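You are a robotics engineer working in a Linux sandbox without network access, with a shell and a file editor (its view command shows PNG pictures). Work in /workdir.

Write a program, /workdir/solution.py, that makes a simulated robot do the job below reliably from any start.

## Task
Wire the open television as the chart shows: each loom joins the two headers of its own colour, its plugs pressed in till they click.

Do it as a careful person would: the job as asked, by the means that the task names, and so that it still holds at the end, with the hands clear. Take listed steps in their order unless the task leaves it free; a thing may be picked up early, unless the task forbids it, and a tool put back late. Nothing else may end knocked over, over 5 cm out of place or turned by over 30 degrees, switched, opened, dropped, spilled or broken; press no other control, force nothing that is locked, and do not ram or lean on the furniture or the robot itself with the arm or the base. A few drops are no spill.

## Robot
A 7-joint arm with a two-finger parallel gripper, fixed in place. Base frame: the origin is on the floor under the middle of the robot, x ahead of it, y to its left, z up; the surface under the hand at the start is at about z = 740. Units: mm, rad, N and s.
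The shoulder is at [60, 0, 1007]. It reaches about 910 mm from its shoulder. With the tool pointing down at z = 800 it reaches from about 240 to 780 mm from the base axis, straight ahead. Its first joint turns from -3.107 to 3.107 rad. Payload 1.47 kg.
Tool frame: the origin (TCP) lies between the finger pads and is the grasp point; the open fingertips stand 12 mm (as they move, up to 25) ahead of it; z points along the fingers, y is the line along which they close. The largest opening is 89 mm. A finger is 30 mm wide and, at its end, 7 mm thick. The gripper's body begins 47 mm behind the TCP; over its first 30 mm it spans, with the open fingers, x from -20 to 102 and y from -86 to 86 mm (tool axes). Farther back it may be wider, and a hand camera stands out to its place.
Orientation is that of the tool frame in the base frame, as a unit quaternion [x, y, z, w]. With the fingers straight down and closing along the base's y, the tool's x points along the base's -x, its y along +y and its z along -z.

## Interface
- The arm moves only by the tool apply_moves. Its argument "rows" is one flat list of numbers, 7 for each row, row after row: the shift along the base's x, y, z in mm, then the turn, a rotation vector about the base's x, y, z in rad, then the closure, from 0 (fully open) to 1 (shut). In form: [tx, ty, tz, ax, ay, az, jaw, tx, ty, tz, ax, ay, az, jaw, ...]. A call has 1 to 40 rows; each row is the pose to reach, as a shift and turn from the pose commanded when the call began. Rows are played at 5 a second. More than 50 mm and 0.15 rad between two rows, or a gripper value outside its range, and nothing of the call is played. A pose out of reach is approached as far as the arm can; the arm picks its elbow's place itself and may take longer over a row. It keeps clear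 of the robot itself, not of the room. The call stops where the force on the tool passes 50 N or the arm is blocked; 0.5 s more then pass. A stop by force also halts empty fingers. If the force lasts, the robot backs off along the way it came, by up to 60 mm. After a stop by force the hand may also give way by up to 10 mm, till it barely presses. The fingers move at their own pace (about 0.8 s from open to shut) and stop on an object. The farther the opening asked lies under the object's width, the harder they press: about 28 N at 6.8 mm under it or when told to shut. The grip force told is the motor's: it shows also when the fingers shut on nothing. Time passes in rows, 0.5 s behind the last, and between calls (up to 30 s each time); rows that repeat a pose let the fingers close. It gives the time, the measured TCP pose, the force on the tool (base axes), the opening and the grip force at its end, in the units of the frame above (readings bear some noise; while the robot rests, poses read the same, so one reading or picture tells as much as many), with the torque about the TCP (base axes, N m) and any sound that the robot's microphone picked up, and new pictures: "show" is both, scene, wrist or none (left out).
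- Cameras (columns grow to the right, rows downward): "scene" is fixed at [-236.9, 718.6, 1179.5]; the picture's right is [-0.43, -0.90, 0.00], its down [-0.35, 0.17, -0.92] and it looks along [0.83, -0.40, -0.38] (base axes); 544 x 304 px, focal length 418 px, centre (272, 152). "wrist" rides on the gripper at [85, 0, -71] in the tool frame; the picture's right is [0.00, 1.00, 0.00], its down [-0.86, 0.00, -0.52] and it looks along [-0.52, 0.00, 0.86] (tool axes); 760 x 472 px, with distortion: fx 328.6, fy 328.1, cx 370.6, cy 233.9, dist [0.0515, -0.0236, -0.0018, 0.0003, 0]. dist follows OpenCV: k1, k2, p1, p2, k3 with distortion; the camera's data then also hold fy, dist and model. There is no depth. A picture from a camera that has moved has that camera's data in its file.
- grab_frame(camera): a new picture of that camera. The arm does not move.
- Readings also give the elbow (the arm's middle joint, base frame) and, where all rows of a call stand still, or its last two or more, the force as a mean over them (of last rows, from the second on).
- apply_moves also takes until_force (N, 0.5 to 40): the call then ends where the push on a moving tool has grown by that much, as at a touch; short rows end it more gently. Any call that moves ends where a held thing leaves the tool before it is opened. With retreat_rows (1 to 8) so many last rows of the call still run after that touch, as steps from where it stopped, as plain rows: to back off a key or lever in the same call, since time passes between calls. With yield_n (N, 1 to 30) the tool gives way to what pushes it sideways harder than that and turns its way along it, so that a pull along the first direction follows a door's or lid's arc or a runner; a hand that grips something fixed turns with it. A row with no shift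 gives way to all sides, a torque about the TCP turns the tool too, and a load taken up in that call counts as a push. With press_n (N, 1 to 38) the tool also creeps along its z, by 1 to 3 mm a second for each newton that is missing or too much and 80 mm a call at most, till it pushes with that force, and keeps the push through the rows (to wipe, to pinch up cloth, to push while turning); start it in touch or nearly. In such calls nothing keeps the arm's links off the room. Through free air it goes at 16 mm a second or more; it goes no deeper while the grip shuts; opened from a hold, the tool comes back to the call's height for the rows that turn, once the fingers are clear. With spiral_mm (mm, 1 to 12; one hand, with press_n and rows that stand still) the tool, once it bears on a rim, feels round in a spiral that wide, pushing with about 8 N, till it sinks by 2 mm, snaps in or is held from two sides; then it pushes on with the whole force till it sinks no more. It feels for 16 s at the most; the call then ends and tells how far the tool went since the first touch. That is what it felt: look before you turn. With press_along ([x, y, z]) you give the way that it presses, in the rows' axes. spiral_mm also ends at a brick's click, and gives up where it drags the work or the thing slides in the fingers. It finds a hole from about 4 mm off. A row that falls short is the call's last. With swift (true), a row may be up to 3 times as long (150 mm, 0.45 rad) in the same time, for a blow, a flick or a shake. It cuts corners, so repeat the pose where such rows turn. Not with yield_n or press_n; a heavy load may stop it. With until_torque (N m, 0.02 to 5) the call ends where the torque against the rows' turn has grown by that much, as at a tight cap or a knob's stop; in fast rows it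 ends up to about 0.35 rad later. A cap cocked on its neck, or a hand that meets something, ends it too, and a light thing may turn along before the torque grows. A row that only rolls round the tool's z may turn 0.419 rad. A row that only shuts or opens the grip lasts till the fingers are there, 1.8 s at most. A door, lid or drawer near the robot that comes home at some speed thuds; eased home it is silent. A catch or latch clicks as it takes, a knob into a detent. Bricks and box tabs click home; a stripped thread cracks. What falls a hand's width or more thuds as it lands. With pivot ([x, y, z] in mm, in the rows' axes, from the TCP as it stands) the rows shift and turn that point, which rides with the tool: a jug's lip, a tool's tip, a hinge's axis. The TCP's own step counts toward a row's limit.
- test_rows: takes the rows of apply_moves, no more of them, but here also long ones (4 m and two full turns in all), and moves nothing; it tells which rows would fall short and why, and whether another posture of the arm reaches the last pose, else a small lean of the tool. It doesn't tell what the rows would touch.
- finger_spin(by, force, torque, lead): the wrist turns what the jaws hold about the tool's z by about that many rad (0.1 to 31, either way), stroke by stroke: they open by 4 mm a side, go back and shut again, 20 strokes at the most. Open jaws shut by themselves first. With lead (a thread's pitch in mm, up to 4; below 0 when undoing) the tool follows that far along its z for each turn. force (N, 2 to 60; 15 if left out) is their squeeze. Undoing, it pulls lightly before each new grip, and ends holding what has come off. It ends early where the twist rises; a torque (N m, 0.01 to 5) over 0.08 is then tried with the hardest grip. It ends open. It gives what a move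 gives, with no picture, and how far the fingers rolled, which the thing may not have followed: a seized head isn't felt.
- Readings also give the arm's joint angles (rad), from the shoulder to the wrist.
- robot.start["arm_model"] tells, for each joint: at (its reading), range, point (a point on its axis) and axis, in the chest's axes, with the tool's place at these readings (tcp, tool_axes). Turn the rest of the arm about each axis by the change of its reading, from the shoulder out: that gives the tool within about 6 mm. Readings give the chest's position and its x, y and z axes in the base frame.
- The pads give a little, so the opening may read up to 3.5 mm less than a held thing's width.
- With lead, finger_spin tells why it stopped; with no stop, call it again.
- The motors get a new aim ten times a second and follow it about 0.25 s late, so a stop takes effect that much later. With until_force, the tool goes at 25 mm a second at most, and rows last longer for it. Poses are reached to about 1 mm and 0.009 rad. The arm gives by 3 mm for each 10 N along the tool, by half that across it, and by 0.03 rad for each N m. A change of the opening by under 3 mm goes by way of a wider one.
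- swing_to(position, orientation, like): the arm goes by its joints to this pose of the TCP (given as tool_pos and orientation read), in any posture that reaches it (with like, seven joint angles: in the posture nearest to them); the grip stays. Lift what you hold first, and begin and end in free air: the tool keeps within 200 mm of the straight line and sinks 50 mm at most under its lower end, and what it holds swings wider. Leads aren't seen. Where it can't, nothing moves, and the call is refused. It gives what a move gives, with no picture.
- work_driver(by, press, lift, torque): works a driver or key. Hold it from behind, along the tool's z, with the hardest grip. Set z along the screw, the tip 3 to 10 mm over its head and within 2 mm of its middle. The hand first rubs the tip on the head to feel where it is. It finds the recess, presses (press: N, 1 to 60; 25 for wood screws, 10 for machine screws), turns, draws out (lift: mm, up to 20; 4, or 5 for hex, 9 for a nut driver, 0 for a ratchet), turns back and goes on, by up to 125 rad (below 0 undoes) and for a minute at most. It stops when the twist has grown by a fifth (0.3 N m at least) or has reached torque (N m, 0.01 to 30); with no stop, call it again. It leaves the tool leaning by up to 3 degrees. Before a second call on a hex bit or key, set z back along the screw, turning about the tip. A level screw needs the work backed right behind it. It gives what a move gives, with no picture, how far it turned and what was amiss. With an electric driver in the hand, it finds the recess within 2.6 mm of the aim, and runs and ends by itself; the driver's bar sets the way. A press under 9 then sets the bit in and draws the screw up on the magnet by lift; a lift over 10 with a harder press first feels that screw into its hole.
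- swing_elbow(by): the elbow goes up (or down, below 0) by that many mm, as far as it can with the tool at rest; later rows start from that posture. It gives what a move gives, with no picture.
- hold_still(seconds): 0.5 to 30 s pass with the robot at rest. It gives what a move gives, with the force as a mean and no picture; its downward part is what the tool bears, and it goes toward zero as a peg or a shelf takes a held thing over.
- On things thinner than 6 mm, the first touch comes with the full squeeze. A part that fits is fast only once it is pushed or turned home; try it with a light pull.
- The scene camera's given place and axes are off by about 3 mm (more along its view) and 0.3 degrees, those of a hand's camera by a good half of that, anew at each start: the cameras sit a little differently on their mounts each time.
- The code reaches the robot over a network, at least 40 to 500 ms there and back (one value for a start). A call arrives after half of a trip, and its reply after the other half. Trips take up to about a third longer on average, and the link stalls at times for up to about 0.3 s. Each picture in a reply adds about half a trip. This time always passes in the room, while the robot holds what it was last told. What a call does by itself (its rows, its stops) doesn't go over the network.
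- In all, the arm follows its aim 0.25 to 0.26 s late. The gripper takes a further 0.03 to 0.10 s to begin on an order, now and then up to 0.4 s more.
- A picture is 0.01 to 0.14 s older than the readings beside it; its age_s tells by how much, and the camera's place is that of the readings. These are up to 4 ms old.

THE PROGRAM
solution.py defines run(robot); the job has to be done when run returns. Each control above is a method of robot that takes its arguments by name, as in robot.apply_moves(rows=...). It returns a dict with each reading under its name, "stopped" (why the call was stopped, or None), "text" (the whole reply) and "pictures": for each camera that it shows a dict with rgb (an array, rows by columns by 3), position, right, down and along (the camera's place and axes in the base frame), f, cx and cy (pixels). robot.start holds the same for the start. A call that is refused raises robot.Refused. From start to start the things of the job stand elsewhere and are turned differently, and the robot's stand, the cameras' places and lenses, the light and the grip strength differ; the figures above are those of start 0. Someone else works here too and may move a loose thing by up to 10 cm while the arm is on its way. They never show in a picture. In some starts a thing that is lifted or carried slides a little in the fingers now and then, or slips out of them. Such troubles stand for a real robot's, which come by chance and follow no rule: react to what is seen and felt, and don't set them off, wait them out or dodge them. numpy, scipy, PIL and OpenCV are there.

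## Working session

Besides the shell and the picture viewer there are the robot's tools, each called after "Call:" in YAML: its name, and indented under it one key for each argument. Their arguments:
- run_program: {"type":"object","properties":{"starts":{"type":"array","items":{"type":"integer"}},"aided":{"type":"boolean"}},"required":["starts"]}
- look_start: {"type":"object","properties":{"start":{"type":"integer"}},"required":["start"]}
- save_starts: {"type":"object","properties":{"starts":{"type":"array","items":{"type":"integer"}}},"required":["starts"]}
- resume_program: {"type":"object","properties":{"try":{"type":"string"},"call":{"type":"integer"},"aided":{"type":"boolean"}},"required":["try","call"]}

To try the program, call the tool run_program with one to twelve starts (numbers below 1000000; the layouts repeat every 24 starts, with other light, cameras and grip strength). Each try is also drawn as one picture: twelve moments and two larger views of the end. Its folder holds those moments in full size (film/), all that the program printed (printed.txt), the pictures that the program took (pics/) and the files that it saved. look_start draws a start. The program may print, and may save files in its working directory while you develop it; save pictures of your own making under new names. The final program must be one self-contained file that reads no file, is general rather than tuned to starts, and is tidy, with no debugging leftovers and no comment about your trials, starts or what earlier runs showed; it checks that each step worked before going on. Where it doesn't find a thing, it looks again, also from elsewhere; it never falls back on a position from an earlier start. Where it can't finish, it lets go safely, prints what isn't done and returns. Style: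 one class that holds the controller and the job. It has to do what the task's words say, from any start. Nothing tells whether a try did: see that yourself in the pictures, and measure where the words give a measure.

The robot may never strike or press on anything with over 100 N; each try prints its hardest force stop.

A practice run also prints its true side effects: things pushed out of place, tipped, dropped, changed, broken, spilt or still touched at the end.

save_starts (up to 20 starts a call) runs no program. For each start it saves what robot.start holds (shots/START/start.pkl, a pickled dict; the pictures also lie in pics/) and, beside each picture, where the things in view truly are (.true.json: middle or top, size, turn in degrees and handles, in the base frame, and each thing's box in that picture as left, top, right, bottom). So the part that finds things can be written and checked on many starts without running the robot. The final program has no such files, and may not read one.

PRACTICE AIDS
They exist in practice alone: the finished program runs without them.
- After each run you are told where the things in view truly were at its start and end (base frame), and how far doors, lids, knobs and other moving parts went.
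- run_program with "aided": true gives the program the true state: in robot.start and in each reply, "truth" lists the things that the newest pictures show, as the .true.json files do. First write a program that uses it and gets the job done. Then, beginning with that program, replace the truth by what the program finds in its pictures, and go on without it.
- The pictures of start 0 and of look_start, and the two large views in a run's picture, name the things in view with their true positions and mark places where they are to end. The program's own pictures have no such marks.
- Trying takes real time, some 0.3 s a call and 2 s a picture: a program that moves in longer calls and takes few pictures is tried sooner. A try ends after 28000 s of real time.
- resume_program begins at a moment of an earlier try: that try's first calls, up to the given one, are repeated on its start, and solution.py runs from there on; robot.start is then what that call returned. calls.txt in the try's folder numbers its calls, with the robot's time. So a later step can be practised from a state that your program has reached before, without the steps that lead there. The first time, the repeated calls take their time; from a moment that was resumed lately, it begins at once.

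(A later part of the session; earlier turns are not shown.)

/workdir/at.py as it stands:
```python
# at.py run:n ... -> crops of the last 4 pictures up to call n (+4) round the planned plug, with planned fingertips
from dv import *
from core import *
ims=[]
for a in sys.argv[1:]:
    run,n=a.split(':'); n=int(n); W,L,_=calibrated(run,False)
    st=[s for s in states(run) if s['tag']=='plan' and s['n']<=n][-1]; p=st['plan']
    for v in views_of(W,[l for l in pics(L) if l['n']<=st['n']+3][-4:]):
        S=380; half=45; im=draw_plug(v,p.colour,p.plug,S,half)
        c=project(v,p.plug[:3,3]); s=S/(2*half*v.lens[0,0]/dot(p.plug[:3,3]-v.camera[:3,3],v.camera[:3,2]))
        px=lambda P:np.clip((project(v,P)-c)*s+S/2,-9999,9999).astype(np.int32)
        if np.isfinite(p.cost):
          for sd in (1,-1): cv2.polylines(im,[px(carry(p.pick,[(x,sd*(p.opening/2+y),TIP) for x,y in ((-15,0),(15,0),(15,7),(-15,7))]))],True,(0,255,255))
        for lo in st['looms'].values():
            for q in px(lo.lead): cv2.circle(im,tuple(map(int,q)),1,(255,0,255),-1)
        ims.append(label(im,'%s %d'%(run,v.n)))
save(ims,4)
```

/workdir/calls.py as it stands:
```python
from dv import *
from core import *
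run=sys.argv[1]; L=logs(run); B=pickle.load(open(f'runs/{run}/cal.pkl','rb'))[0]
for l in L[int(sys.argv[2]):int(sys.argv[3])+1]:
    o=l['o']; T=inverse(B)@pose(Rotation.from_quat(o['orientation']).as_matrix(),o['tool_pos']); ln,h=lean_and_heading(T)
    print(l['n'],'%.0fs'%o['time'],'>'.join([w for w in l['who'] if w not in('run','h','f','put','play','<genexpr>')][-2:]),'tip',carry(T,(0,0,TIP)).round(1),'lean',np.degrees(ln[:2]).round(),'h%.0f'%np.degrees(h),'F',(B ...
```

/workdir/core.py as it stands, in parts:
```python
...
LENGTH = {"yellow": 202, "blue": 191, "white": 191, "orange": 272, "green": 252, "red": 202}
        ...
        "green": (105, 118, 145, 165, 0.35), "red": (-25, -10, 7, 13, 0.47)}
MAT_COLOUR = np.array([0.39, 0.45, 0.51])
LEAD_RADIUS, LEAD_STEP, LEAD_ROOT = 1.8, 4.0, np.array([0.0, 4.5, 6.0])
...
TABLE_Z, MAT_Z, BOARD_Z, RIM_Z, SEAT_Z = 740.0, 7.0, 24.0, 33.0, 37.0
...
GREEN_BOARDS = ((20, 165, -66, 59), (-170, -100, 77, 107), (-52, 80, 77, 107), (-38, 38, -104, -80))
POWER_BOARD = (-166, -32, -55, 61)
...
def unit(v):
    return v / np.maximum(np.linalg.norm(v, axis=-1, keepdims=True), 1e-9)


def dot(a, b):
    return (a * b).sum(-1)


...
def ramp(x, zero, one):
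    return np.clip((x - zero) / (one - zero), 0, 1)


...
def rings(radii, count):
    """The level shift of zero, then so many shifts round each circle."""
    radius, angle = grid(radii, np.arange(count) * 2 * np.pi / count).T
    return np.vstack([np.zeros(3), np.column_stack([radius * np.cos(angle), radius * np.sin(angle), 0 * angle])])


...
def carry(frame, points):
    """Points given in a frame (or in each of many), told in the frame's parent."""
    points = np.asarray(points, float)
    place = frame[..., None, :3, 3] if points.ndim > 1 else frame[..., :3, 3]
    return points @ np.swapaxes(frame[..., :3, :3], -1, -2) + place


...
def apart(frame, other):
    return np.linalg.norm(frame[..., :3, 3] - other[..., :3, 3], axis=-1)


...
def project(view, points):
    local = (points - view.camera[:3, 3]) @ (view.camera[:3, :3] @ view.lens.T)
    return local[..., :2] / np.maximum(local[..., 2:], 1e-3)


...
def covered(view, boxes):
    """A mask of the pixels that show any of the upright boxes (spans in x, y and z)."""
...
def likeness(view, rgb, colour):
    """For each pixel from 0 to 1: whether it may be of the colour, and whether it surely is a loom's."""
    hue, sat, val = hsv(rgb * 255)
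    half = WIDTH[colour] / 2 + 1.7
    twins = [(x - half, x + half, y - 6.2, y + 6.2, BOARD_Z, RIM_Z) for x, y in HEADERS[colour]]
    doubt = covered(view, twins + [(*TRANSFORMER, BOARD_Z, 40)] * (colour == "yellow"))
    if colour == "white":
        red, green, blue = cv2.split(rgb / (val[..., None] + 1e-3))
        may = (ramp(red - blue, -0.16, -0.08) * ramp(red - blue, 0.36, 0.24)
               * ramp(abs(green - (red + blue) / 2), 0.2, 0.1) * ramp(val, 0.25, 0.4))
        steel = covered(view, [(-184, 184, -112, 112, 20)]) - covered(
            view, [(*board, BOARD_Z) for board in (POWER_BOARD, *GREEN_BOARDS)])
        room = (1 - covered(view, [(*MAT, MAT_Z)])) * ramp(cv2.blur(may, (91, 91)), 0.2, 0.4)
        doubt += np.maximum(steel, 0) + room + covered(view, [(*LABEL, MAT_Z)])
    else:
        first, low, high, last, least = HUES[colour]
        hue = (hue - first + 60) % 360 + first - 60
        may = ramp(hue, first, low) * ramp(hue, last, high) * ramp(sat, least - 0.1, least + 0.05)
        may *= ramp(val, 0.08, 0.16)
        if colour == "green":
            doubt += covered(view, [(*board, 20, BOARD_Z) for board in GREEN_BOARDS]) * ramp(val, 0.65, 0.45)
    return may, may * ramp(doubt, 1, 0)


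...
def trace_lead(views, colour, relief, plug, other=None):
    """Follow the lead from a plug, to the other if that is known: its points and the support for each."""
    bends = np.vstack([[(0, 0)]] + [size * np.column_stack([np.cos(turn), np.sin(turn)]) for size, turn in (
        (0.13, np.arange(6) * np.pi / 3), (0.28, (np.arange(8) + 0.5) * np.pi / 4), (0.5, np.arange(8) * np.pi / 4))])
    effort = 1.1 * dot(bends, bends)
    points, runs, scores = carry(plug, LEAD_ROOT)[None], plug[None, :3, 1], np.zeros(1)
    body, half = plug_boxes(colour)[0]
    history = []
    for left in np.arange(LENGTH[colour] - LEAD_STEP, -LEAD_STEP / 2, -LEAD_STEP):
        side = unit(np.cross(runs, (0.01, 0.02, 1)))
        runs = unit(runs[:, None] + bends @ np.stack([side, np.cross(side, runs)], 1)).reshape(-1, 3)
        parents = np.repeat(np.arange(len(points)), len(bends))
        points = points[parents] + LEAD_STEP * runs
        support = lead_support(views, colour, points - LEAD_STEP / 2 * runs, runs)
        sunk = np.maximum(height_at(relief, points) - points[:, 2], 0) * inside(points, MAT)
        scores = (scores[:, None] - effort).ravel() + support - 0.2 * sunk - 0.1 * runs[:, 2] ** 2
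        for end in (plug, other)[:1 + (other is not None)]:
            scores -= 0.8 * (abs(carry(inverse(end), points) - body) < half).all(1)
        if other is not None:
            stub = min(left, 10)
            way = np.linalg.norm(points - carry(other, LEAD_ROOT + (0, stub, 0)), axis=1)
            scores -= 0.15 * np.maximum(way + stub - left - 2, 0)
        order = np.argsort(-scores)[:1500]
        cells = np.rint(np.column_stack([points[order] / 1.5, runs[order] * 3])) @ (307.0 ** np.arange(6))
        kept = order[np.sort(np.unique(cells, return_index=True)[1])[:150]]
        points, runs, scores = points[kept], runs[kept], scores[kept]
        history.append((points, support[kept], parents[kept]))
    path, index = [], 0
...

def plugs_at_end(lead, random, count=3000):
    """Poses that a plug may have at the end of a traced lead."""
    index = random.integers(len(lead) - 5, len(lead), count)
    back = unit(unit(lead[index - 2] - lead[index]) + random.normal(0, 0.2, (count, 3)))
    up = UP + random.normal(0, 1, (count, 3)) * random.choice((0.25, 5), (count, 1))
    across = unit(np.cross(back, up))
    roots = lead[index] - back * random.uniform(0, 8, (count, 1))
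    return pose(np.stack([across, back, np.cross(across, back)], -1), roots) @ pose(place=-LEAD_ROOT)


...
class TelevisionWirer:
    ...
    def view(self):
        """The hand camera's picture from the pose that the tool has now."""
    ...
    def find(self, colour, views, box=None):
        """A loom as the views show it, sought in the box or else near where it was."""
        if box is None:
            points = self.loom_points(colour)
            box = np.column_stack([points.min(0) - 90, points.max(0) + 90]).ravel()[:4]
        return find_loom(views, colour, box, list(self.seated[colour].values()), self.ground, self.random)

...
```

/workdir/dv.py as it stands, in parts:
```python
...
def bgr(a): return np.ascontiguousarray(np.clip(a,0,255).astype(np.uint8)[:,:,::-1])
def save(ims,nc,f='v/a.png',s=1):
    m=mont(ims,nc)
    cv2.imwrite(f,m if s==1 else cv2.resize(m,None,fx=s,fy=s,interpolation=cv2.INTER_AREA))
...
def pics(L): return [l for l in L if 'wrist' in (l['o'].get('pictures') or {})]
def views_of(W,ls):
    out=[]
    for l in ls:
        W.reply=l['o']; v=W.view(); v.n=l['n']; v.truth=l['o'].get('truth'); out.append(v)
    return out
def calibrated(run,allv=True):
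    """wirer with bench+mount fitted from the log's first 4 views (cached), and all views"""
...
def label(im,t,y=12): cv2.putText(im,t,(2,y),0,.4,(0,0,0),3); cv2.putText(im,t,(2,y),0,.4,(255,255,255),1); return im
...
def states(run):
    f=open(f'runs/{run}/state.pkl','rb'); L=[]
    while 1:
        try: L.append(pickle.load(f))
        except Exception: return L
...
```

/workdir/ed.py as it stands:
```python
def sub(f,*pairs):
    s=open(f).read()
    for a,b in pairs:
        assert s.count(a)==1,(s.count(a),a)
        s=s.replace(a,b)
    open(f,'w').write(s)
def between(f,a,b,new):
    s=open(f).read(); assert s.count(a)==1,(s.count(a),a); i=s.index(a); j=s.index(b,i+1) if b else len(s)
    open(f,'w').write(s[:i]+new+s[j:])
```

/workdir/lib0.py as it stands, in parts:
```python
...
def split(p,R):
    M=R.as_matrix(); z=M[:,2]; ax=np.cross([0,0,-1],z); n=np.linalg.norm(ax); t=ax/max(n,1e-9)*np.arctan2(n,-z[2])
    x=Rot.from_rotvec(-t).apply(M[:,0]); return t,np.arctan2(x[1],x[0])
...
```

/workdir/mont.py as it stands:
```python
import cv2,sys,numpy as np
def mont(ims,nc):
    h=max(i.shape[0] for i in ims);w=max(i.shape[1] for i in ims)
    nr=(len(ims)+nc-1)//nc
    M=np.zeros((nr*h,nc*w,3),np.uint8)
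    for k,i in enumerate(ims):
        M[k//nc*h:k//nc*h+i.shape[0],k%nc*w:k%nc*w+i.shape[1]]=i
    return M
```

View /workdir/v/a.png

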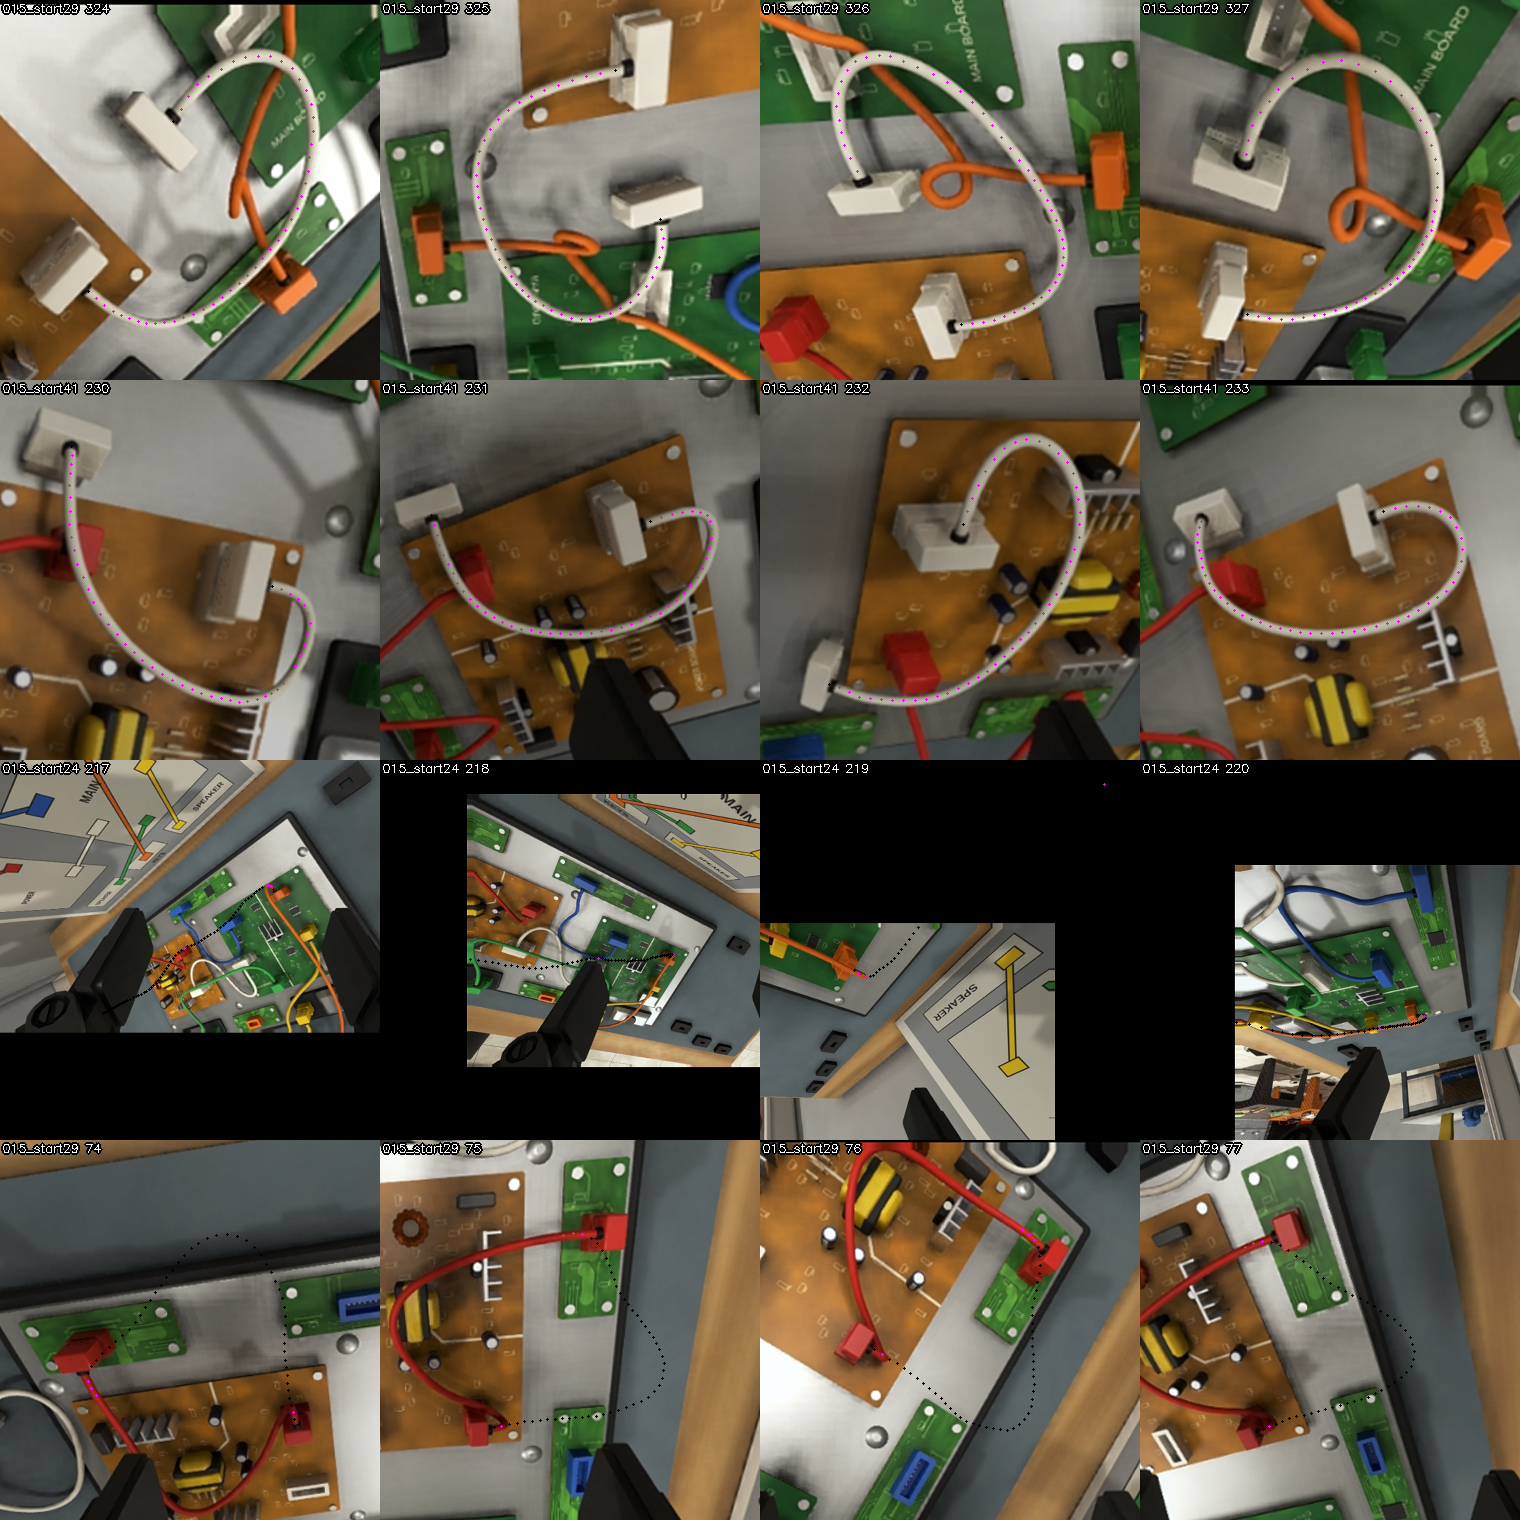

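```bash
cd /workdir && cat > /tmp/i.py <<'E'
from dv import *
from core import *
import core
ims=[]
keep={}
old=core.likeness
def lk(view,rgb,colour): keep['rgb']=rgb; return old(view,rgb,colour)
core.likeness=lk
for run,ns in (('015_start29',(324,325,327)),('015_start41',(230,231,233)),('015_start24',(279,280,281)),('015_start32',(266,267,268)),('014_start0',(245,246)),('014_start8',(323,324))):
    W,L,_=calibrated(run,False)
    for n in ns:
        v=views_of(W,[L[n]])[0]; rgb=cv2.GaussianBlur(keep['rgb'],(0,0),1); w=(rgb[...,0]-rgb[...,2])/(rgb.max(2)+1e-3)
        steel = covered(v, [(-184, 184, -75, 112, 20)]) - covered(v, [(*board, BOARD_Z) for board in (POWER_BOARD, *GREEN_BOARDS)])
        m=(steel>0)&(v.likeness['white'][0]>128)&(v.seen>0); base=np.median(w[m])
        c=project(v,np.array([-10,0,30.])); M=np.array([[.9,0,95-.9*c[0]],[0,.9,95-.9*c[1]]])
        a=cv2.applyColorMap((ramp(w-base,-.1,.2)*255).astype(np.uint8),cv2.COLORMAP_JET)
        ims+=[label(cv2.warpAffine(bgr(v.rgb),M,(190,190)),'%s %.3f'%(run[4:],base)),cv2.warpAffine(a,M,(190,190))]
save(ims,8)
E
python /tmp/i.py
```

```text
Traceback (most recent call last):
  File "/tmp/i.py", line 12, in <module>
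    v=views_of(W,[L[n]])[0]; rgb=cv2.GaussianBlur(keep['rgb'],(0,0),1); w=(rgb[...,0]-rgb[...,2])/(rgb.max(2)+1e-3)
      ~~~~~~~~^^^^^^^^^^
  File "/workdir/dv.py", line 25, in views_of
    W.reply=l['o']; v=W.view(); v.n=l['n']; v.truth=l['o'].get('truth'); out.append(v)
                      ~~~~~~^^
  File "/workdir/core.py", line 870, in view
    pictures = self.robot.grab_frame(camera="wrist")["pictures"]
               ^^^^^^^^^^^^^^^^^^^^^
AttributeError: 'Fake' object has no attribute 'grab_frame'
```

View /workdir/v/a.png

```text
The path /workdir/v/a.png does not exist. Please provide a valid path.
```

```bash
cd /workdir && sed -i "s/v=views_of(W,\[L\[n\]\])\[0\]/v=views_of(W,[l for l in pics(L) if l['n']<=n][-1:])[0]/" /tmp/i.py && python /tmp/i.py; ls v/a.png
```

```text
v/a.png
```

View /workdir/v/a.png

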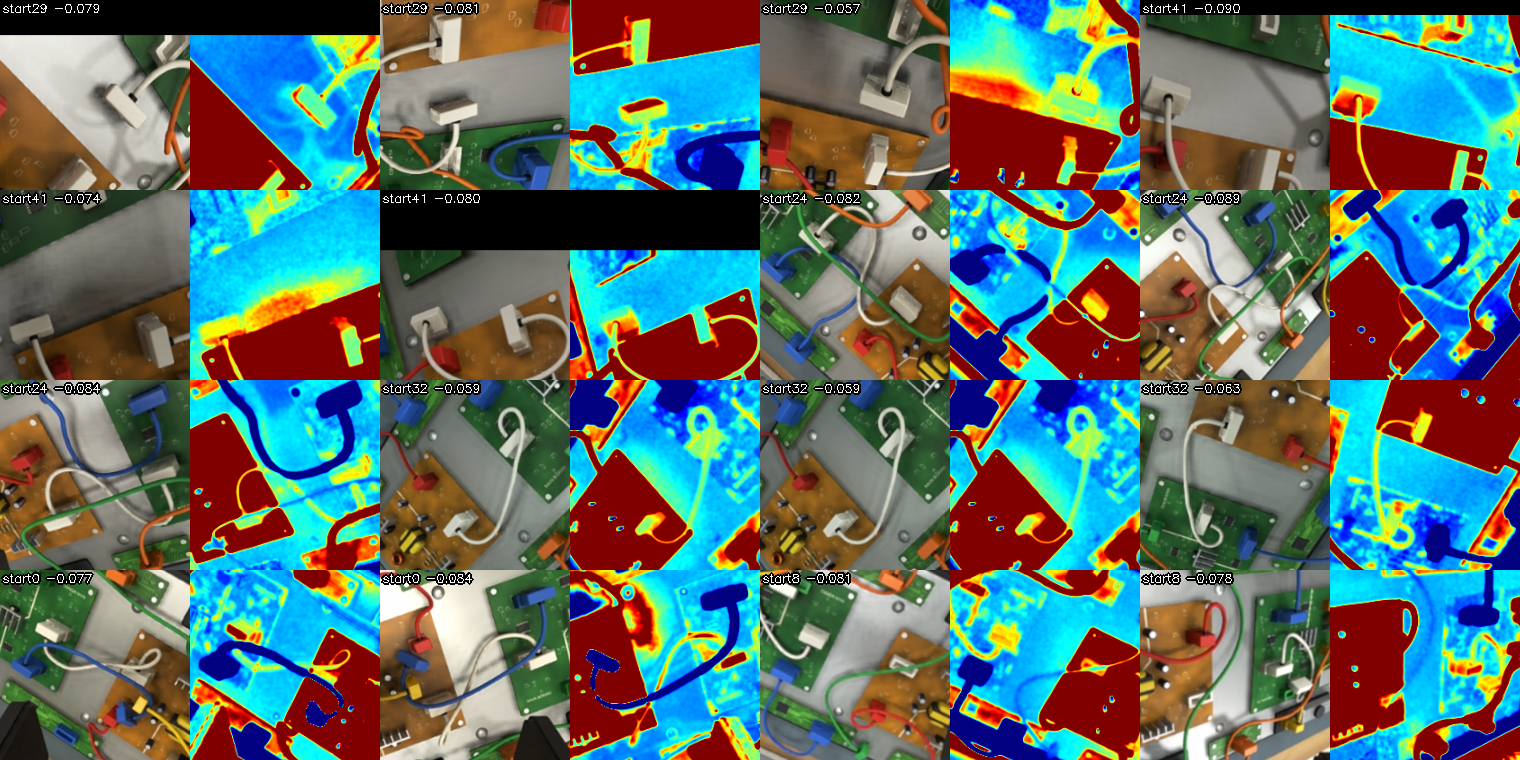

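```bash
cd /workdir && python - <<'E'
from ed import *
sub('src/35_colour.py',("""        room = (1 - covered(view""","""        warmth = cv2.GaussianBlur(red - blue, (0, 0), 1)
        warmth -= np.median(np.r_[warmth[steel * may * view.seen > 0.5], np.full(3000, STEEL_WARMTH)])
        room = (1 - covered(view"""),
("doubt += np.maximum(steel, 0) + room","doubt += np.maximum(steel, 0) * ramp(warmth, 0.05, 0.02) + room"))
sub('src/10_head.py',("MAT_COLOUR = np.array([0.39, 0.45, 0.51])","MAT_COLOUR, STEEL_WARMTH = np.array([0.39, 0.45, 0.51]), -0.075"))
between('src/45_lead.py',"    bends = np.vstack([[(0, 0)]]","    points, runs, scores = carry(plug","""    curves = np.vstack([rings((0.13,), 6), rings((0.28, 0.5), 8)[1:]])[:, :2]
    kinks = np.vstack([curves, rings((0.8, 1.3), 10)[1:, :2]])
""")
sub('src/45_lead.py',("""        side = unit(np.cross(runs, (0.01, 0.02, 1)))
""","""        at_root = not 18 < left < LENGTH[colour] - 22
        bends = kinks if at_root else curves
        effort = np.minimum(1.1 * dot(bends, bends), (0.3 if at_root else 1) * np.linalg.norm(bends, axis=1))
        side = unit(np.cross(runs, (0.01, 0.02, 1)))
"""),
("stub = min(left, 10)","stub = min(left, 4)"),
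("""    back = unit(unit(lead[index - 2] - lead[index]) + random.normal(0, 0.2, (count, 3)))
""","""    back = unit(unit(lead[index - 2] - lead[index]) + random.normal(0, 1, (count, 3)) * random.choice((0.2, 0.6), (count, 1)))
"""),("count=3000","count=4000"))
E
./build.sh dev; cat > rg.py <<'E'
# replay studies: rg.py [-c colour] run ...
from dv import *
from core import *
a=sys.argv[1:]; col=None
if a[0]=='-c': col=a[1].split(','); a=a[2:]
for run in a:
    run,*mx=run.split(':'); W,L,_=calibrated(run,False); S=states(run); out=[]
    for p,st in zip(S,S[1:]):
        if st['tag']!='study' or (col and st['colour'] not in col) or (mx and st['n']>int(mx[0])): continue
        c=st['colour']; ls=[l for l in pics(L) if p['n']<l['n']<=st['n'] and 'study' in l['who']]
        W.seated=st['seated']; W.looms=dict(st['looms']); old=st['looms'].get(c)
        if old is None or not old.sure:
            W.looms[c]=p['looms'][c]
            if p['tag'] in('plan','rest'): W.looms[c]=SimpleNamespace(lead=p['plan'].laying.lead if hasattr(p['plan'],'laying') else p['looms'][c].lead,ends=[])
        V=[]
        for k in (3,5,8):
            if k>len(ls) and V: break
            V+=views_of(W,ls[len(V):k]); lo=W.find(c,V[-4:])
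            if lo and lo.sure: break
        d=max([min(apart(q,o) for o in old.ends) for q in lo.plugs]+[0]) if lo and old and old.sure else -1
        s='%d%s %d/%d %s%.2f'%(st['n'],c[0],len(V),len(ls),'' if lo and lo.sure else 'UNSURE ',lo.score if lo else 0)+(' D%.0f'%d if d>2 else '')
        if len(V)>3 or len(ls)>3 or d>2 or not (lo and lo.sure): out.append(s)
    print(run,' | '.join(out),flush=True)
E
(python rg.py 015_start29:420 015_start32 & python rg.py 015_start24 015_start41; wait)
```

```text
1489 solution.py
015_start24 125r 8/8 UNSURE 1.24 | 220o 3/8 1.43 | 235o 3/8 1.06 | 251o 3/8 1.11 | 263o 3/5 1.26 D2
015_start29 77r 3/8 1.57 | 327w 3/8 1.52 | 341w 3/8 1.50 | 359w 3/8 1.28 | 376w 3/8 1.57 | 394w 3/8 1.58 | 411w 3/8 1.50
015_start41 68g 3/3 1.32 D6 | 90g 3/3 1.37 D5 | 171o 3/5 1.58 | 233w 3/8 1.66
015_start32 
```

```bash
cd /workdir && sed -n 2,8p runs/015_start29/printed.txt | cut -c1-170; python calls.py 015_start29 16 31 | cut -c1-170; grep -A14 -E "^  68 .*study" runs/015_start41/printed.txt | cut -c1-150; python calls.py 015_start41 71 84| cut -c1-170; python st.py 015_start24:125 015_start41:68 015_start41:90
```

```text
  13   54s study red sure 1.63 (324 -72 18 y-2 t4) (221 53 18 y122 t12)
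  13   54s plan (221 53 18 y122 t12) -> (-140 92 37 y180 t0) cost 1.4 risk 0.4 pitch 0 shift 0 depth 3.0 open 7 lean 12 q7 -2.5>-2.8 land (21 81 34 y40 t0) 0.5 pull 0.15
  26  101s SWEEP 1 [12.  0.]
  30  124s PRESS FAILED [ 0.   4.4 36.5]
  30  124s REST (-380 -50 18 y135 t0)
  39  156s study red sure 1.58 (-387 -52 18 y157 t35) (-269 -158 17 y-7 t5)
  39  156s plan (-387 -52 18 y157 t35) -> (-52 34 37 y0 t0) cost 5.9 risk 1.8 pitch 15 shift 3 depth 3.0 open 9 lean 19 q7 -1.7>0.4 land (-202 -62 17 y-94 t0) 2.3 pull 0.
16 62s confirm_plug>view tip [215.7  44.7  56.9] lean [11. -6.] h-148 F [0.4 0.6 0.1] op 21.3 q7 -2.5   
17 63s take>move tip [218.7  49.6  37.3] lean [12. -7.] h-147 F [-0.3 -0.8 -0.3] op 21.3 q7 -2.6   
18 65s take>move tip [219.8  53.2  18. ] lean [12. -7.] h-147 F [-0.4  0.2 -0.2] op 21.3 q7 -2.6   
19 67s take>grip_to tip [220.1  53.1  18.1] lean [12. -7.] h-146 F [ 0.2 -0.1 -0.5] op 14.0 q7 -2.6   
20 75s carry_through>move tip [283.3 -28.7 174.8] lean [12. -7.] h-146 F [-0.5  0.1 -0.2] op 14.0 q7 -2.7   
21 80s carry_through>move tip [-38.7  60.1 244.7] lean [0. 0.] h-90 F [-0.1 -0.6 -0.7] op 14.0 q7 -3.0   
22 84s carry_through>move tip [-140.3   92.    76. ] lean [ 0. -0.] h-90 F [-0.7  1.  -0.9] op 14.0 q7 -2.8   
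23 86s press_home>move tip [-139.2   91.7   59.6] lean [-0.  0.] h-90 F [-0.5  0.2 -0.1] op 14.0 q7 -2.8   
24 88s press_home>move tip [-140.4   91.6   44.6] lean [-0. -0.] h-90 F [0.2 0.4 0.8] op 14.0 q7 -2.8   
25 100s handle>press_home tip [-140.    93.    35.9] lean [-2. -1.] h-89 F [-0.9  0.5  1.2] op 14.0 q7 -2.7  stopped in row 5: it sank and  [0.7, -1.8, -3.9]
26 101s press_home>move tip [-140.3   90.3   76.3] lean [-0. -0.] h-90 F [ 0.6 -0.3  0.7] op 14.0 q7 -2.8   
27 103s press_home>move tip [-127.3   92.9   58.6] lean [-0. -0.] h-90 F [ 0.1 -0.6  0. ] op 14.0 q7 -2.8   
28 105s press_home>move tip [-140.7   92.8   46.4] lean [-0. -0.] h-90 F [ 0.2 -0.7 -0.2] op 14.0 q7 -2.8   
29 123s handle>press_home tip [-140.1   92.8   35.5] lean [-1.  0.] h-89 F [  3.7 -11.7  12.9] op 14.0 q7 -2.8   [0.2, -0.3, -3.1]
30 124s press_home>move tip [-140.    96.4   73.5] lean [0. 0.] h-90 F [-0.3  0.5 -0.7] op 14.0 q7 -2.8   
31 133s carry_through>move tip [-38.4 103.1 230.2] lean [ 1. -0.] h-90 F [-0.  -0.4 -0.2] op 14.0 q7 -3.0   
  68  198s study green sure 1.31 (83 -83 37 y-117 t20)
  68  198s plan (83 -83 37 y-117 t20) -> (-78 -92 37 y180 t0) cost 8.0 risk 3.4 pitch -15 shift 0 depth 3.0 open 7 lean 11 q7 -1.6>0.0 
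  79  242s SWEEP 1 [12.  0.]
  83  265s PRESS FAILED [ 1.5 -1.8 38.2]
  83  265s REST (86 -102 44 y-107 t0)
  90  286s study green sure 1.37 (31 -140 19 y-77 t119)
  90  286s SHIFT green (31 -140 19 y-77 t119) risk 5.5 at 29 lean 14
  95  296s REST (39 -134 17 y-97 t77)
  96  300s TRANSFER FAILED 0.8 None
 101  311s study green sure 1.42 (24 -156 15 y-86 t58)
 101  311s SHIFT green (24 -156 15 y-86 t58) risk 5.5 at 26 lean 19
 106  320s REST (21 -138 18 y-96 t0)
  !call 107 ['out of reach, approached as far as the arm can: row 15 (row ']
 107  327s TRANSFER FAILED 2.9 None
  !call 110 ['out of reach, approached as far as the arm can: row 3 (row 3']
71 205s confirm_plug>view tip [ 88.7 -77.6  76.6] lean [-8.  7.] h154 F [-0.6 -0.2  0.3] op 20.9 q7 -1.6   
72 207s take>move tip [ 86.1 -81.   55.4] lean [-8.  7.] h155 F [-0.5  0.1  0.8] op 20.9 q7 -1.6   
73 208s take>move tip [ 84.1 -84.7  37.1] lean [-8.  7.] h155 F [ 0.2  0.2 -0.3] op 20.9 q7 -1.6   
74 210s take>grip_to tip [ 84.1 -84.8  37.2] lean [-8.  7.] h155 F [ 0.1 -0.3  0. ] op 13.8 q7 -1.6   
75 219s carry_through>move tip [-78.2 -92.5  76.4] lean [-15.   0.] h90 F [ 0.9 -0.2  0.2] op 13.8 q7 0.0   
76 221s press_home>move tip [-78.  -92.9  59.4] lean [-15.  -0.] h90 F [-0.8 -0.6 -0.1] op 13.8 q7 0.0   
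77 222s press_home>move tip [-78.1 -91.4  45.3] lean [-15.   0.] h90 F [-0.3 -0.5 -0.1] op 13.8 q7 0.0   
78 240s handle>press_home tip [-80.3 -90.2  37. ] lean [-15.   0.] h89 F [ 2.3 -4.7  9.2] op 13.8 q7 0.1   [0.7, 2.3, -0.2]
79 242s press_home>move tip [-79.4 -92.6  75.2] lean [-15.   0.] h91 F [ 0.2  0.4 -0.8] op 13.8 q7 0.0   
80 243s press_home>move tip [-66.3 -91.8  59.3] lean [-15.   0.] h90 F [-0.3  0.  -0.9] op 13.8 q7 0.0   
81 246s press_home>move tip [-78.2 -92.1  44.3] lean [-15.   0.] h90 F [ 0.9 -0.1 -0.3] op 13.8 q7 0.0   
82 264s handle>press_home tip [-71.8 -92.1  36.8] lean [-15.  -0.] h91 F [-1.6  0.5  6.3] op 13.8 q7 0.0   [0.0, -6.2, -0.1]
83 265s press_home>move tip [-76.5 -94.6  75.3] lean [-15.  -0.] h90 F [ 0.2 -0.3 -0.1] op 13.8 q7 0.0   
84 274s carry_through>move tip [  85.5 -101.7   75.7] lean [ -4. -14.] h163 F [ 0.2  0.6 -0.3] op 13.8 q7 -1.3   
```

View /workdir/v/a.png

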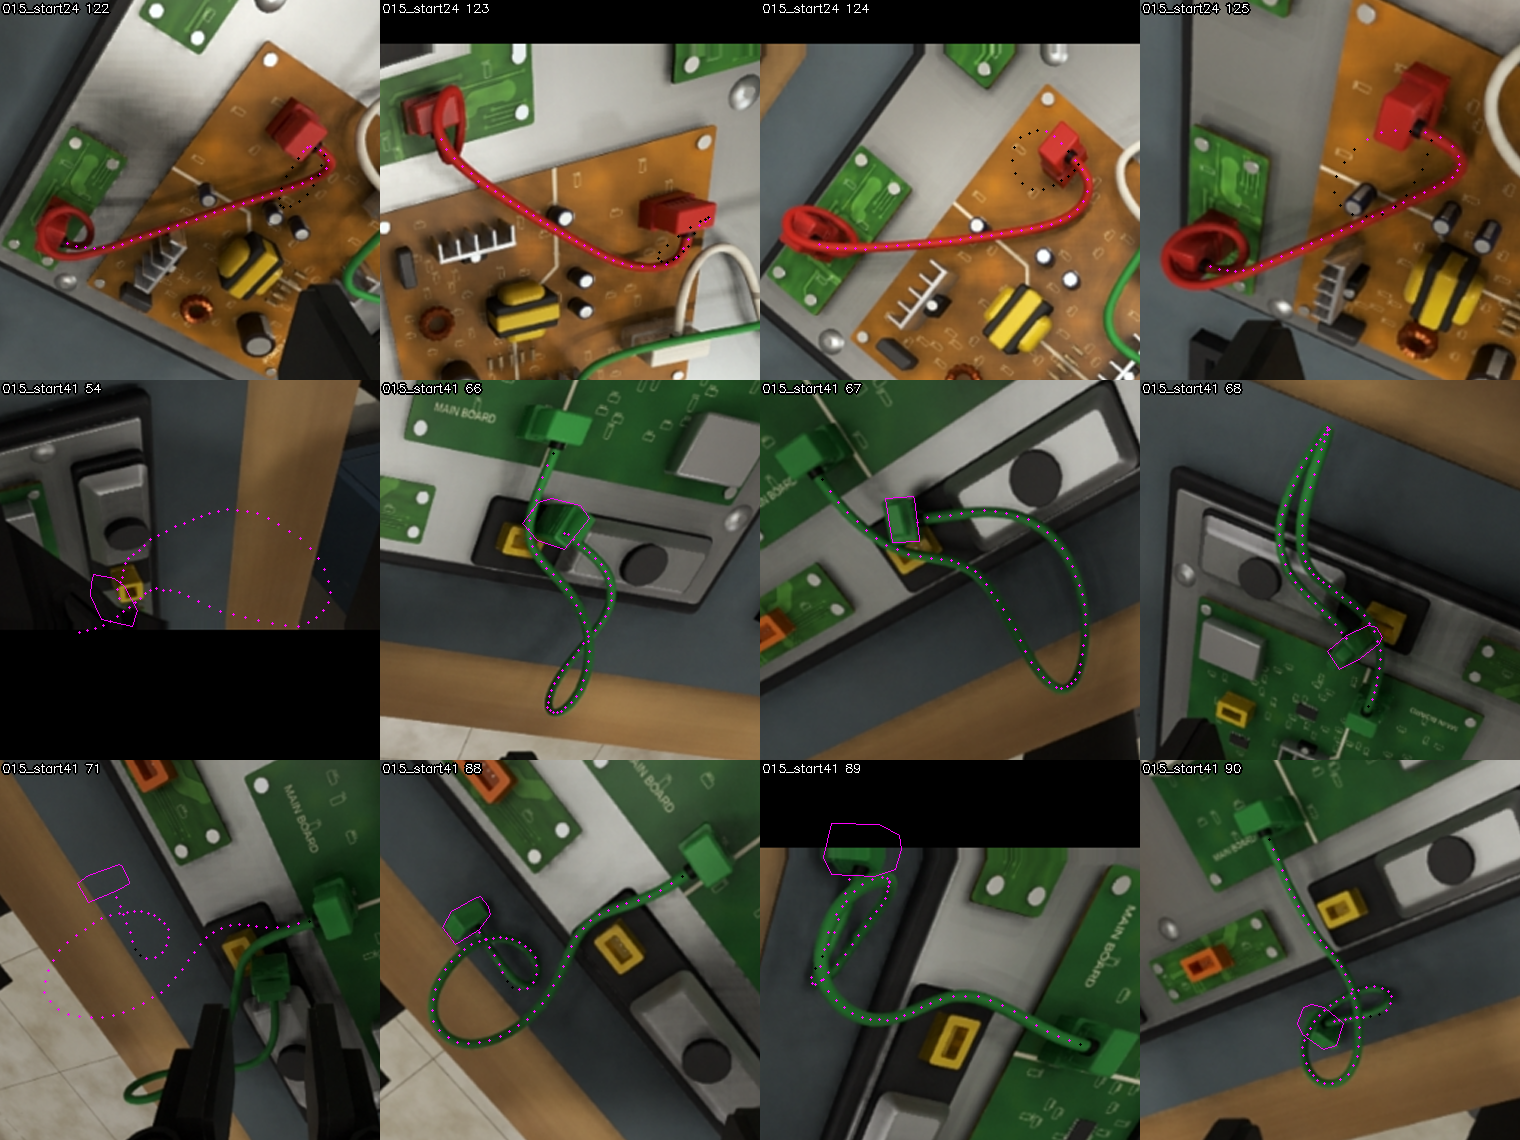

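```bash
cd /workdir && sed -i 's/S=380; half=45;/S=380; half=float(os.environ.get("H",45));/' at.py && sed -i 's/np.isfinite(p.cost)/np.isfinite(p.risk)/' at.py && H=28 python at.py 015_start29:13 015_start41:68 015_start32:122 015_start32:230; ls runs/015_start29/film
```

```text
00_0s.png
01_60s.png
02_123s.png
03_209s.png
04_302s.png
05_478s.png
06_666s.png
07_963s.png
08_1129s.png
09_1392s.png
10_1633s.png
11_1957s.png
```

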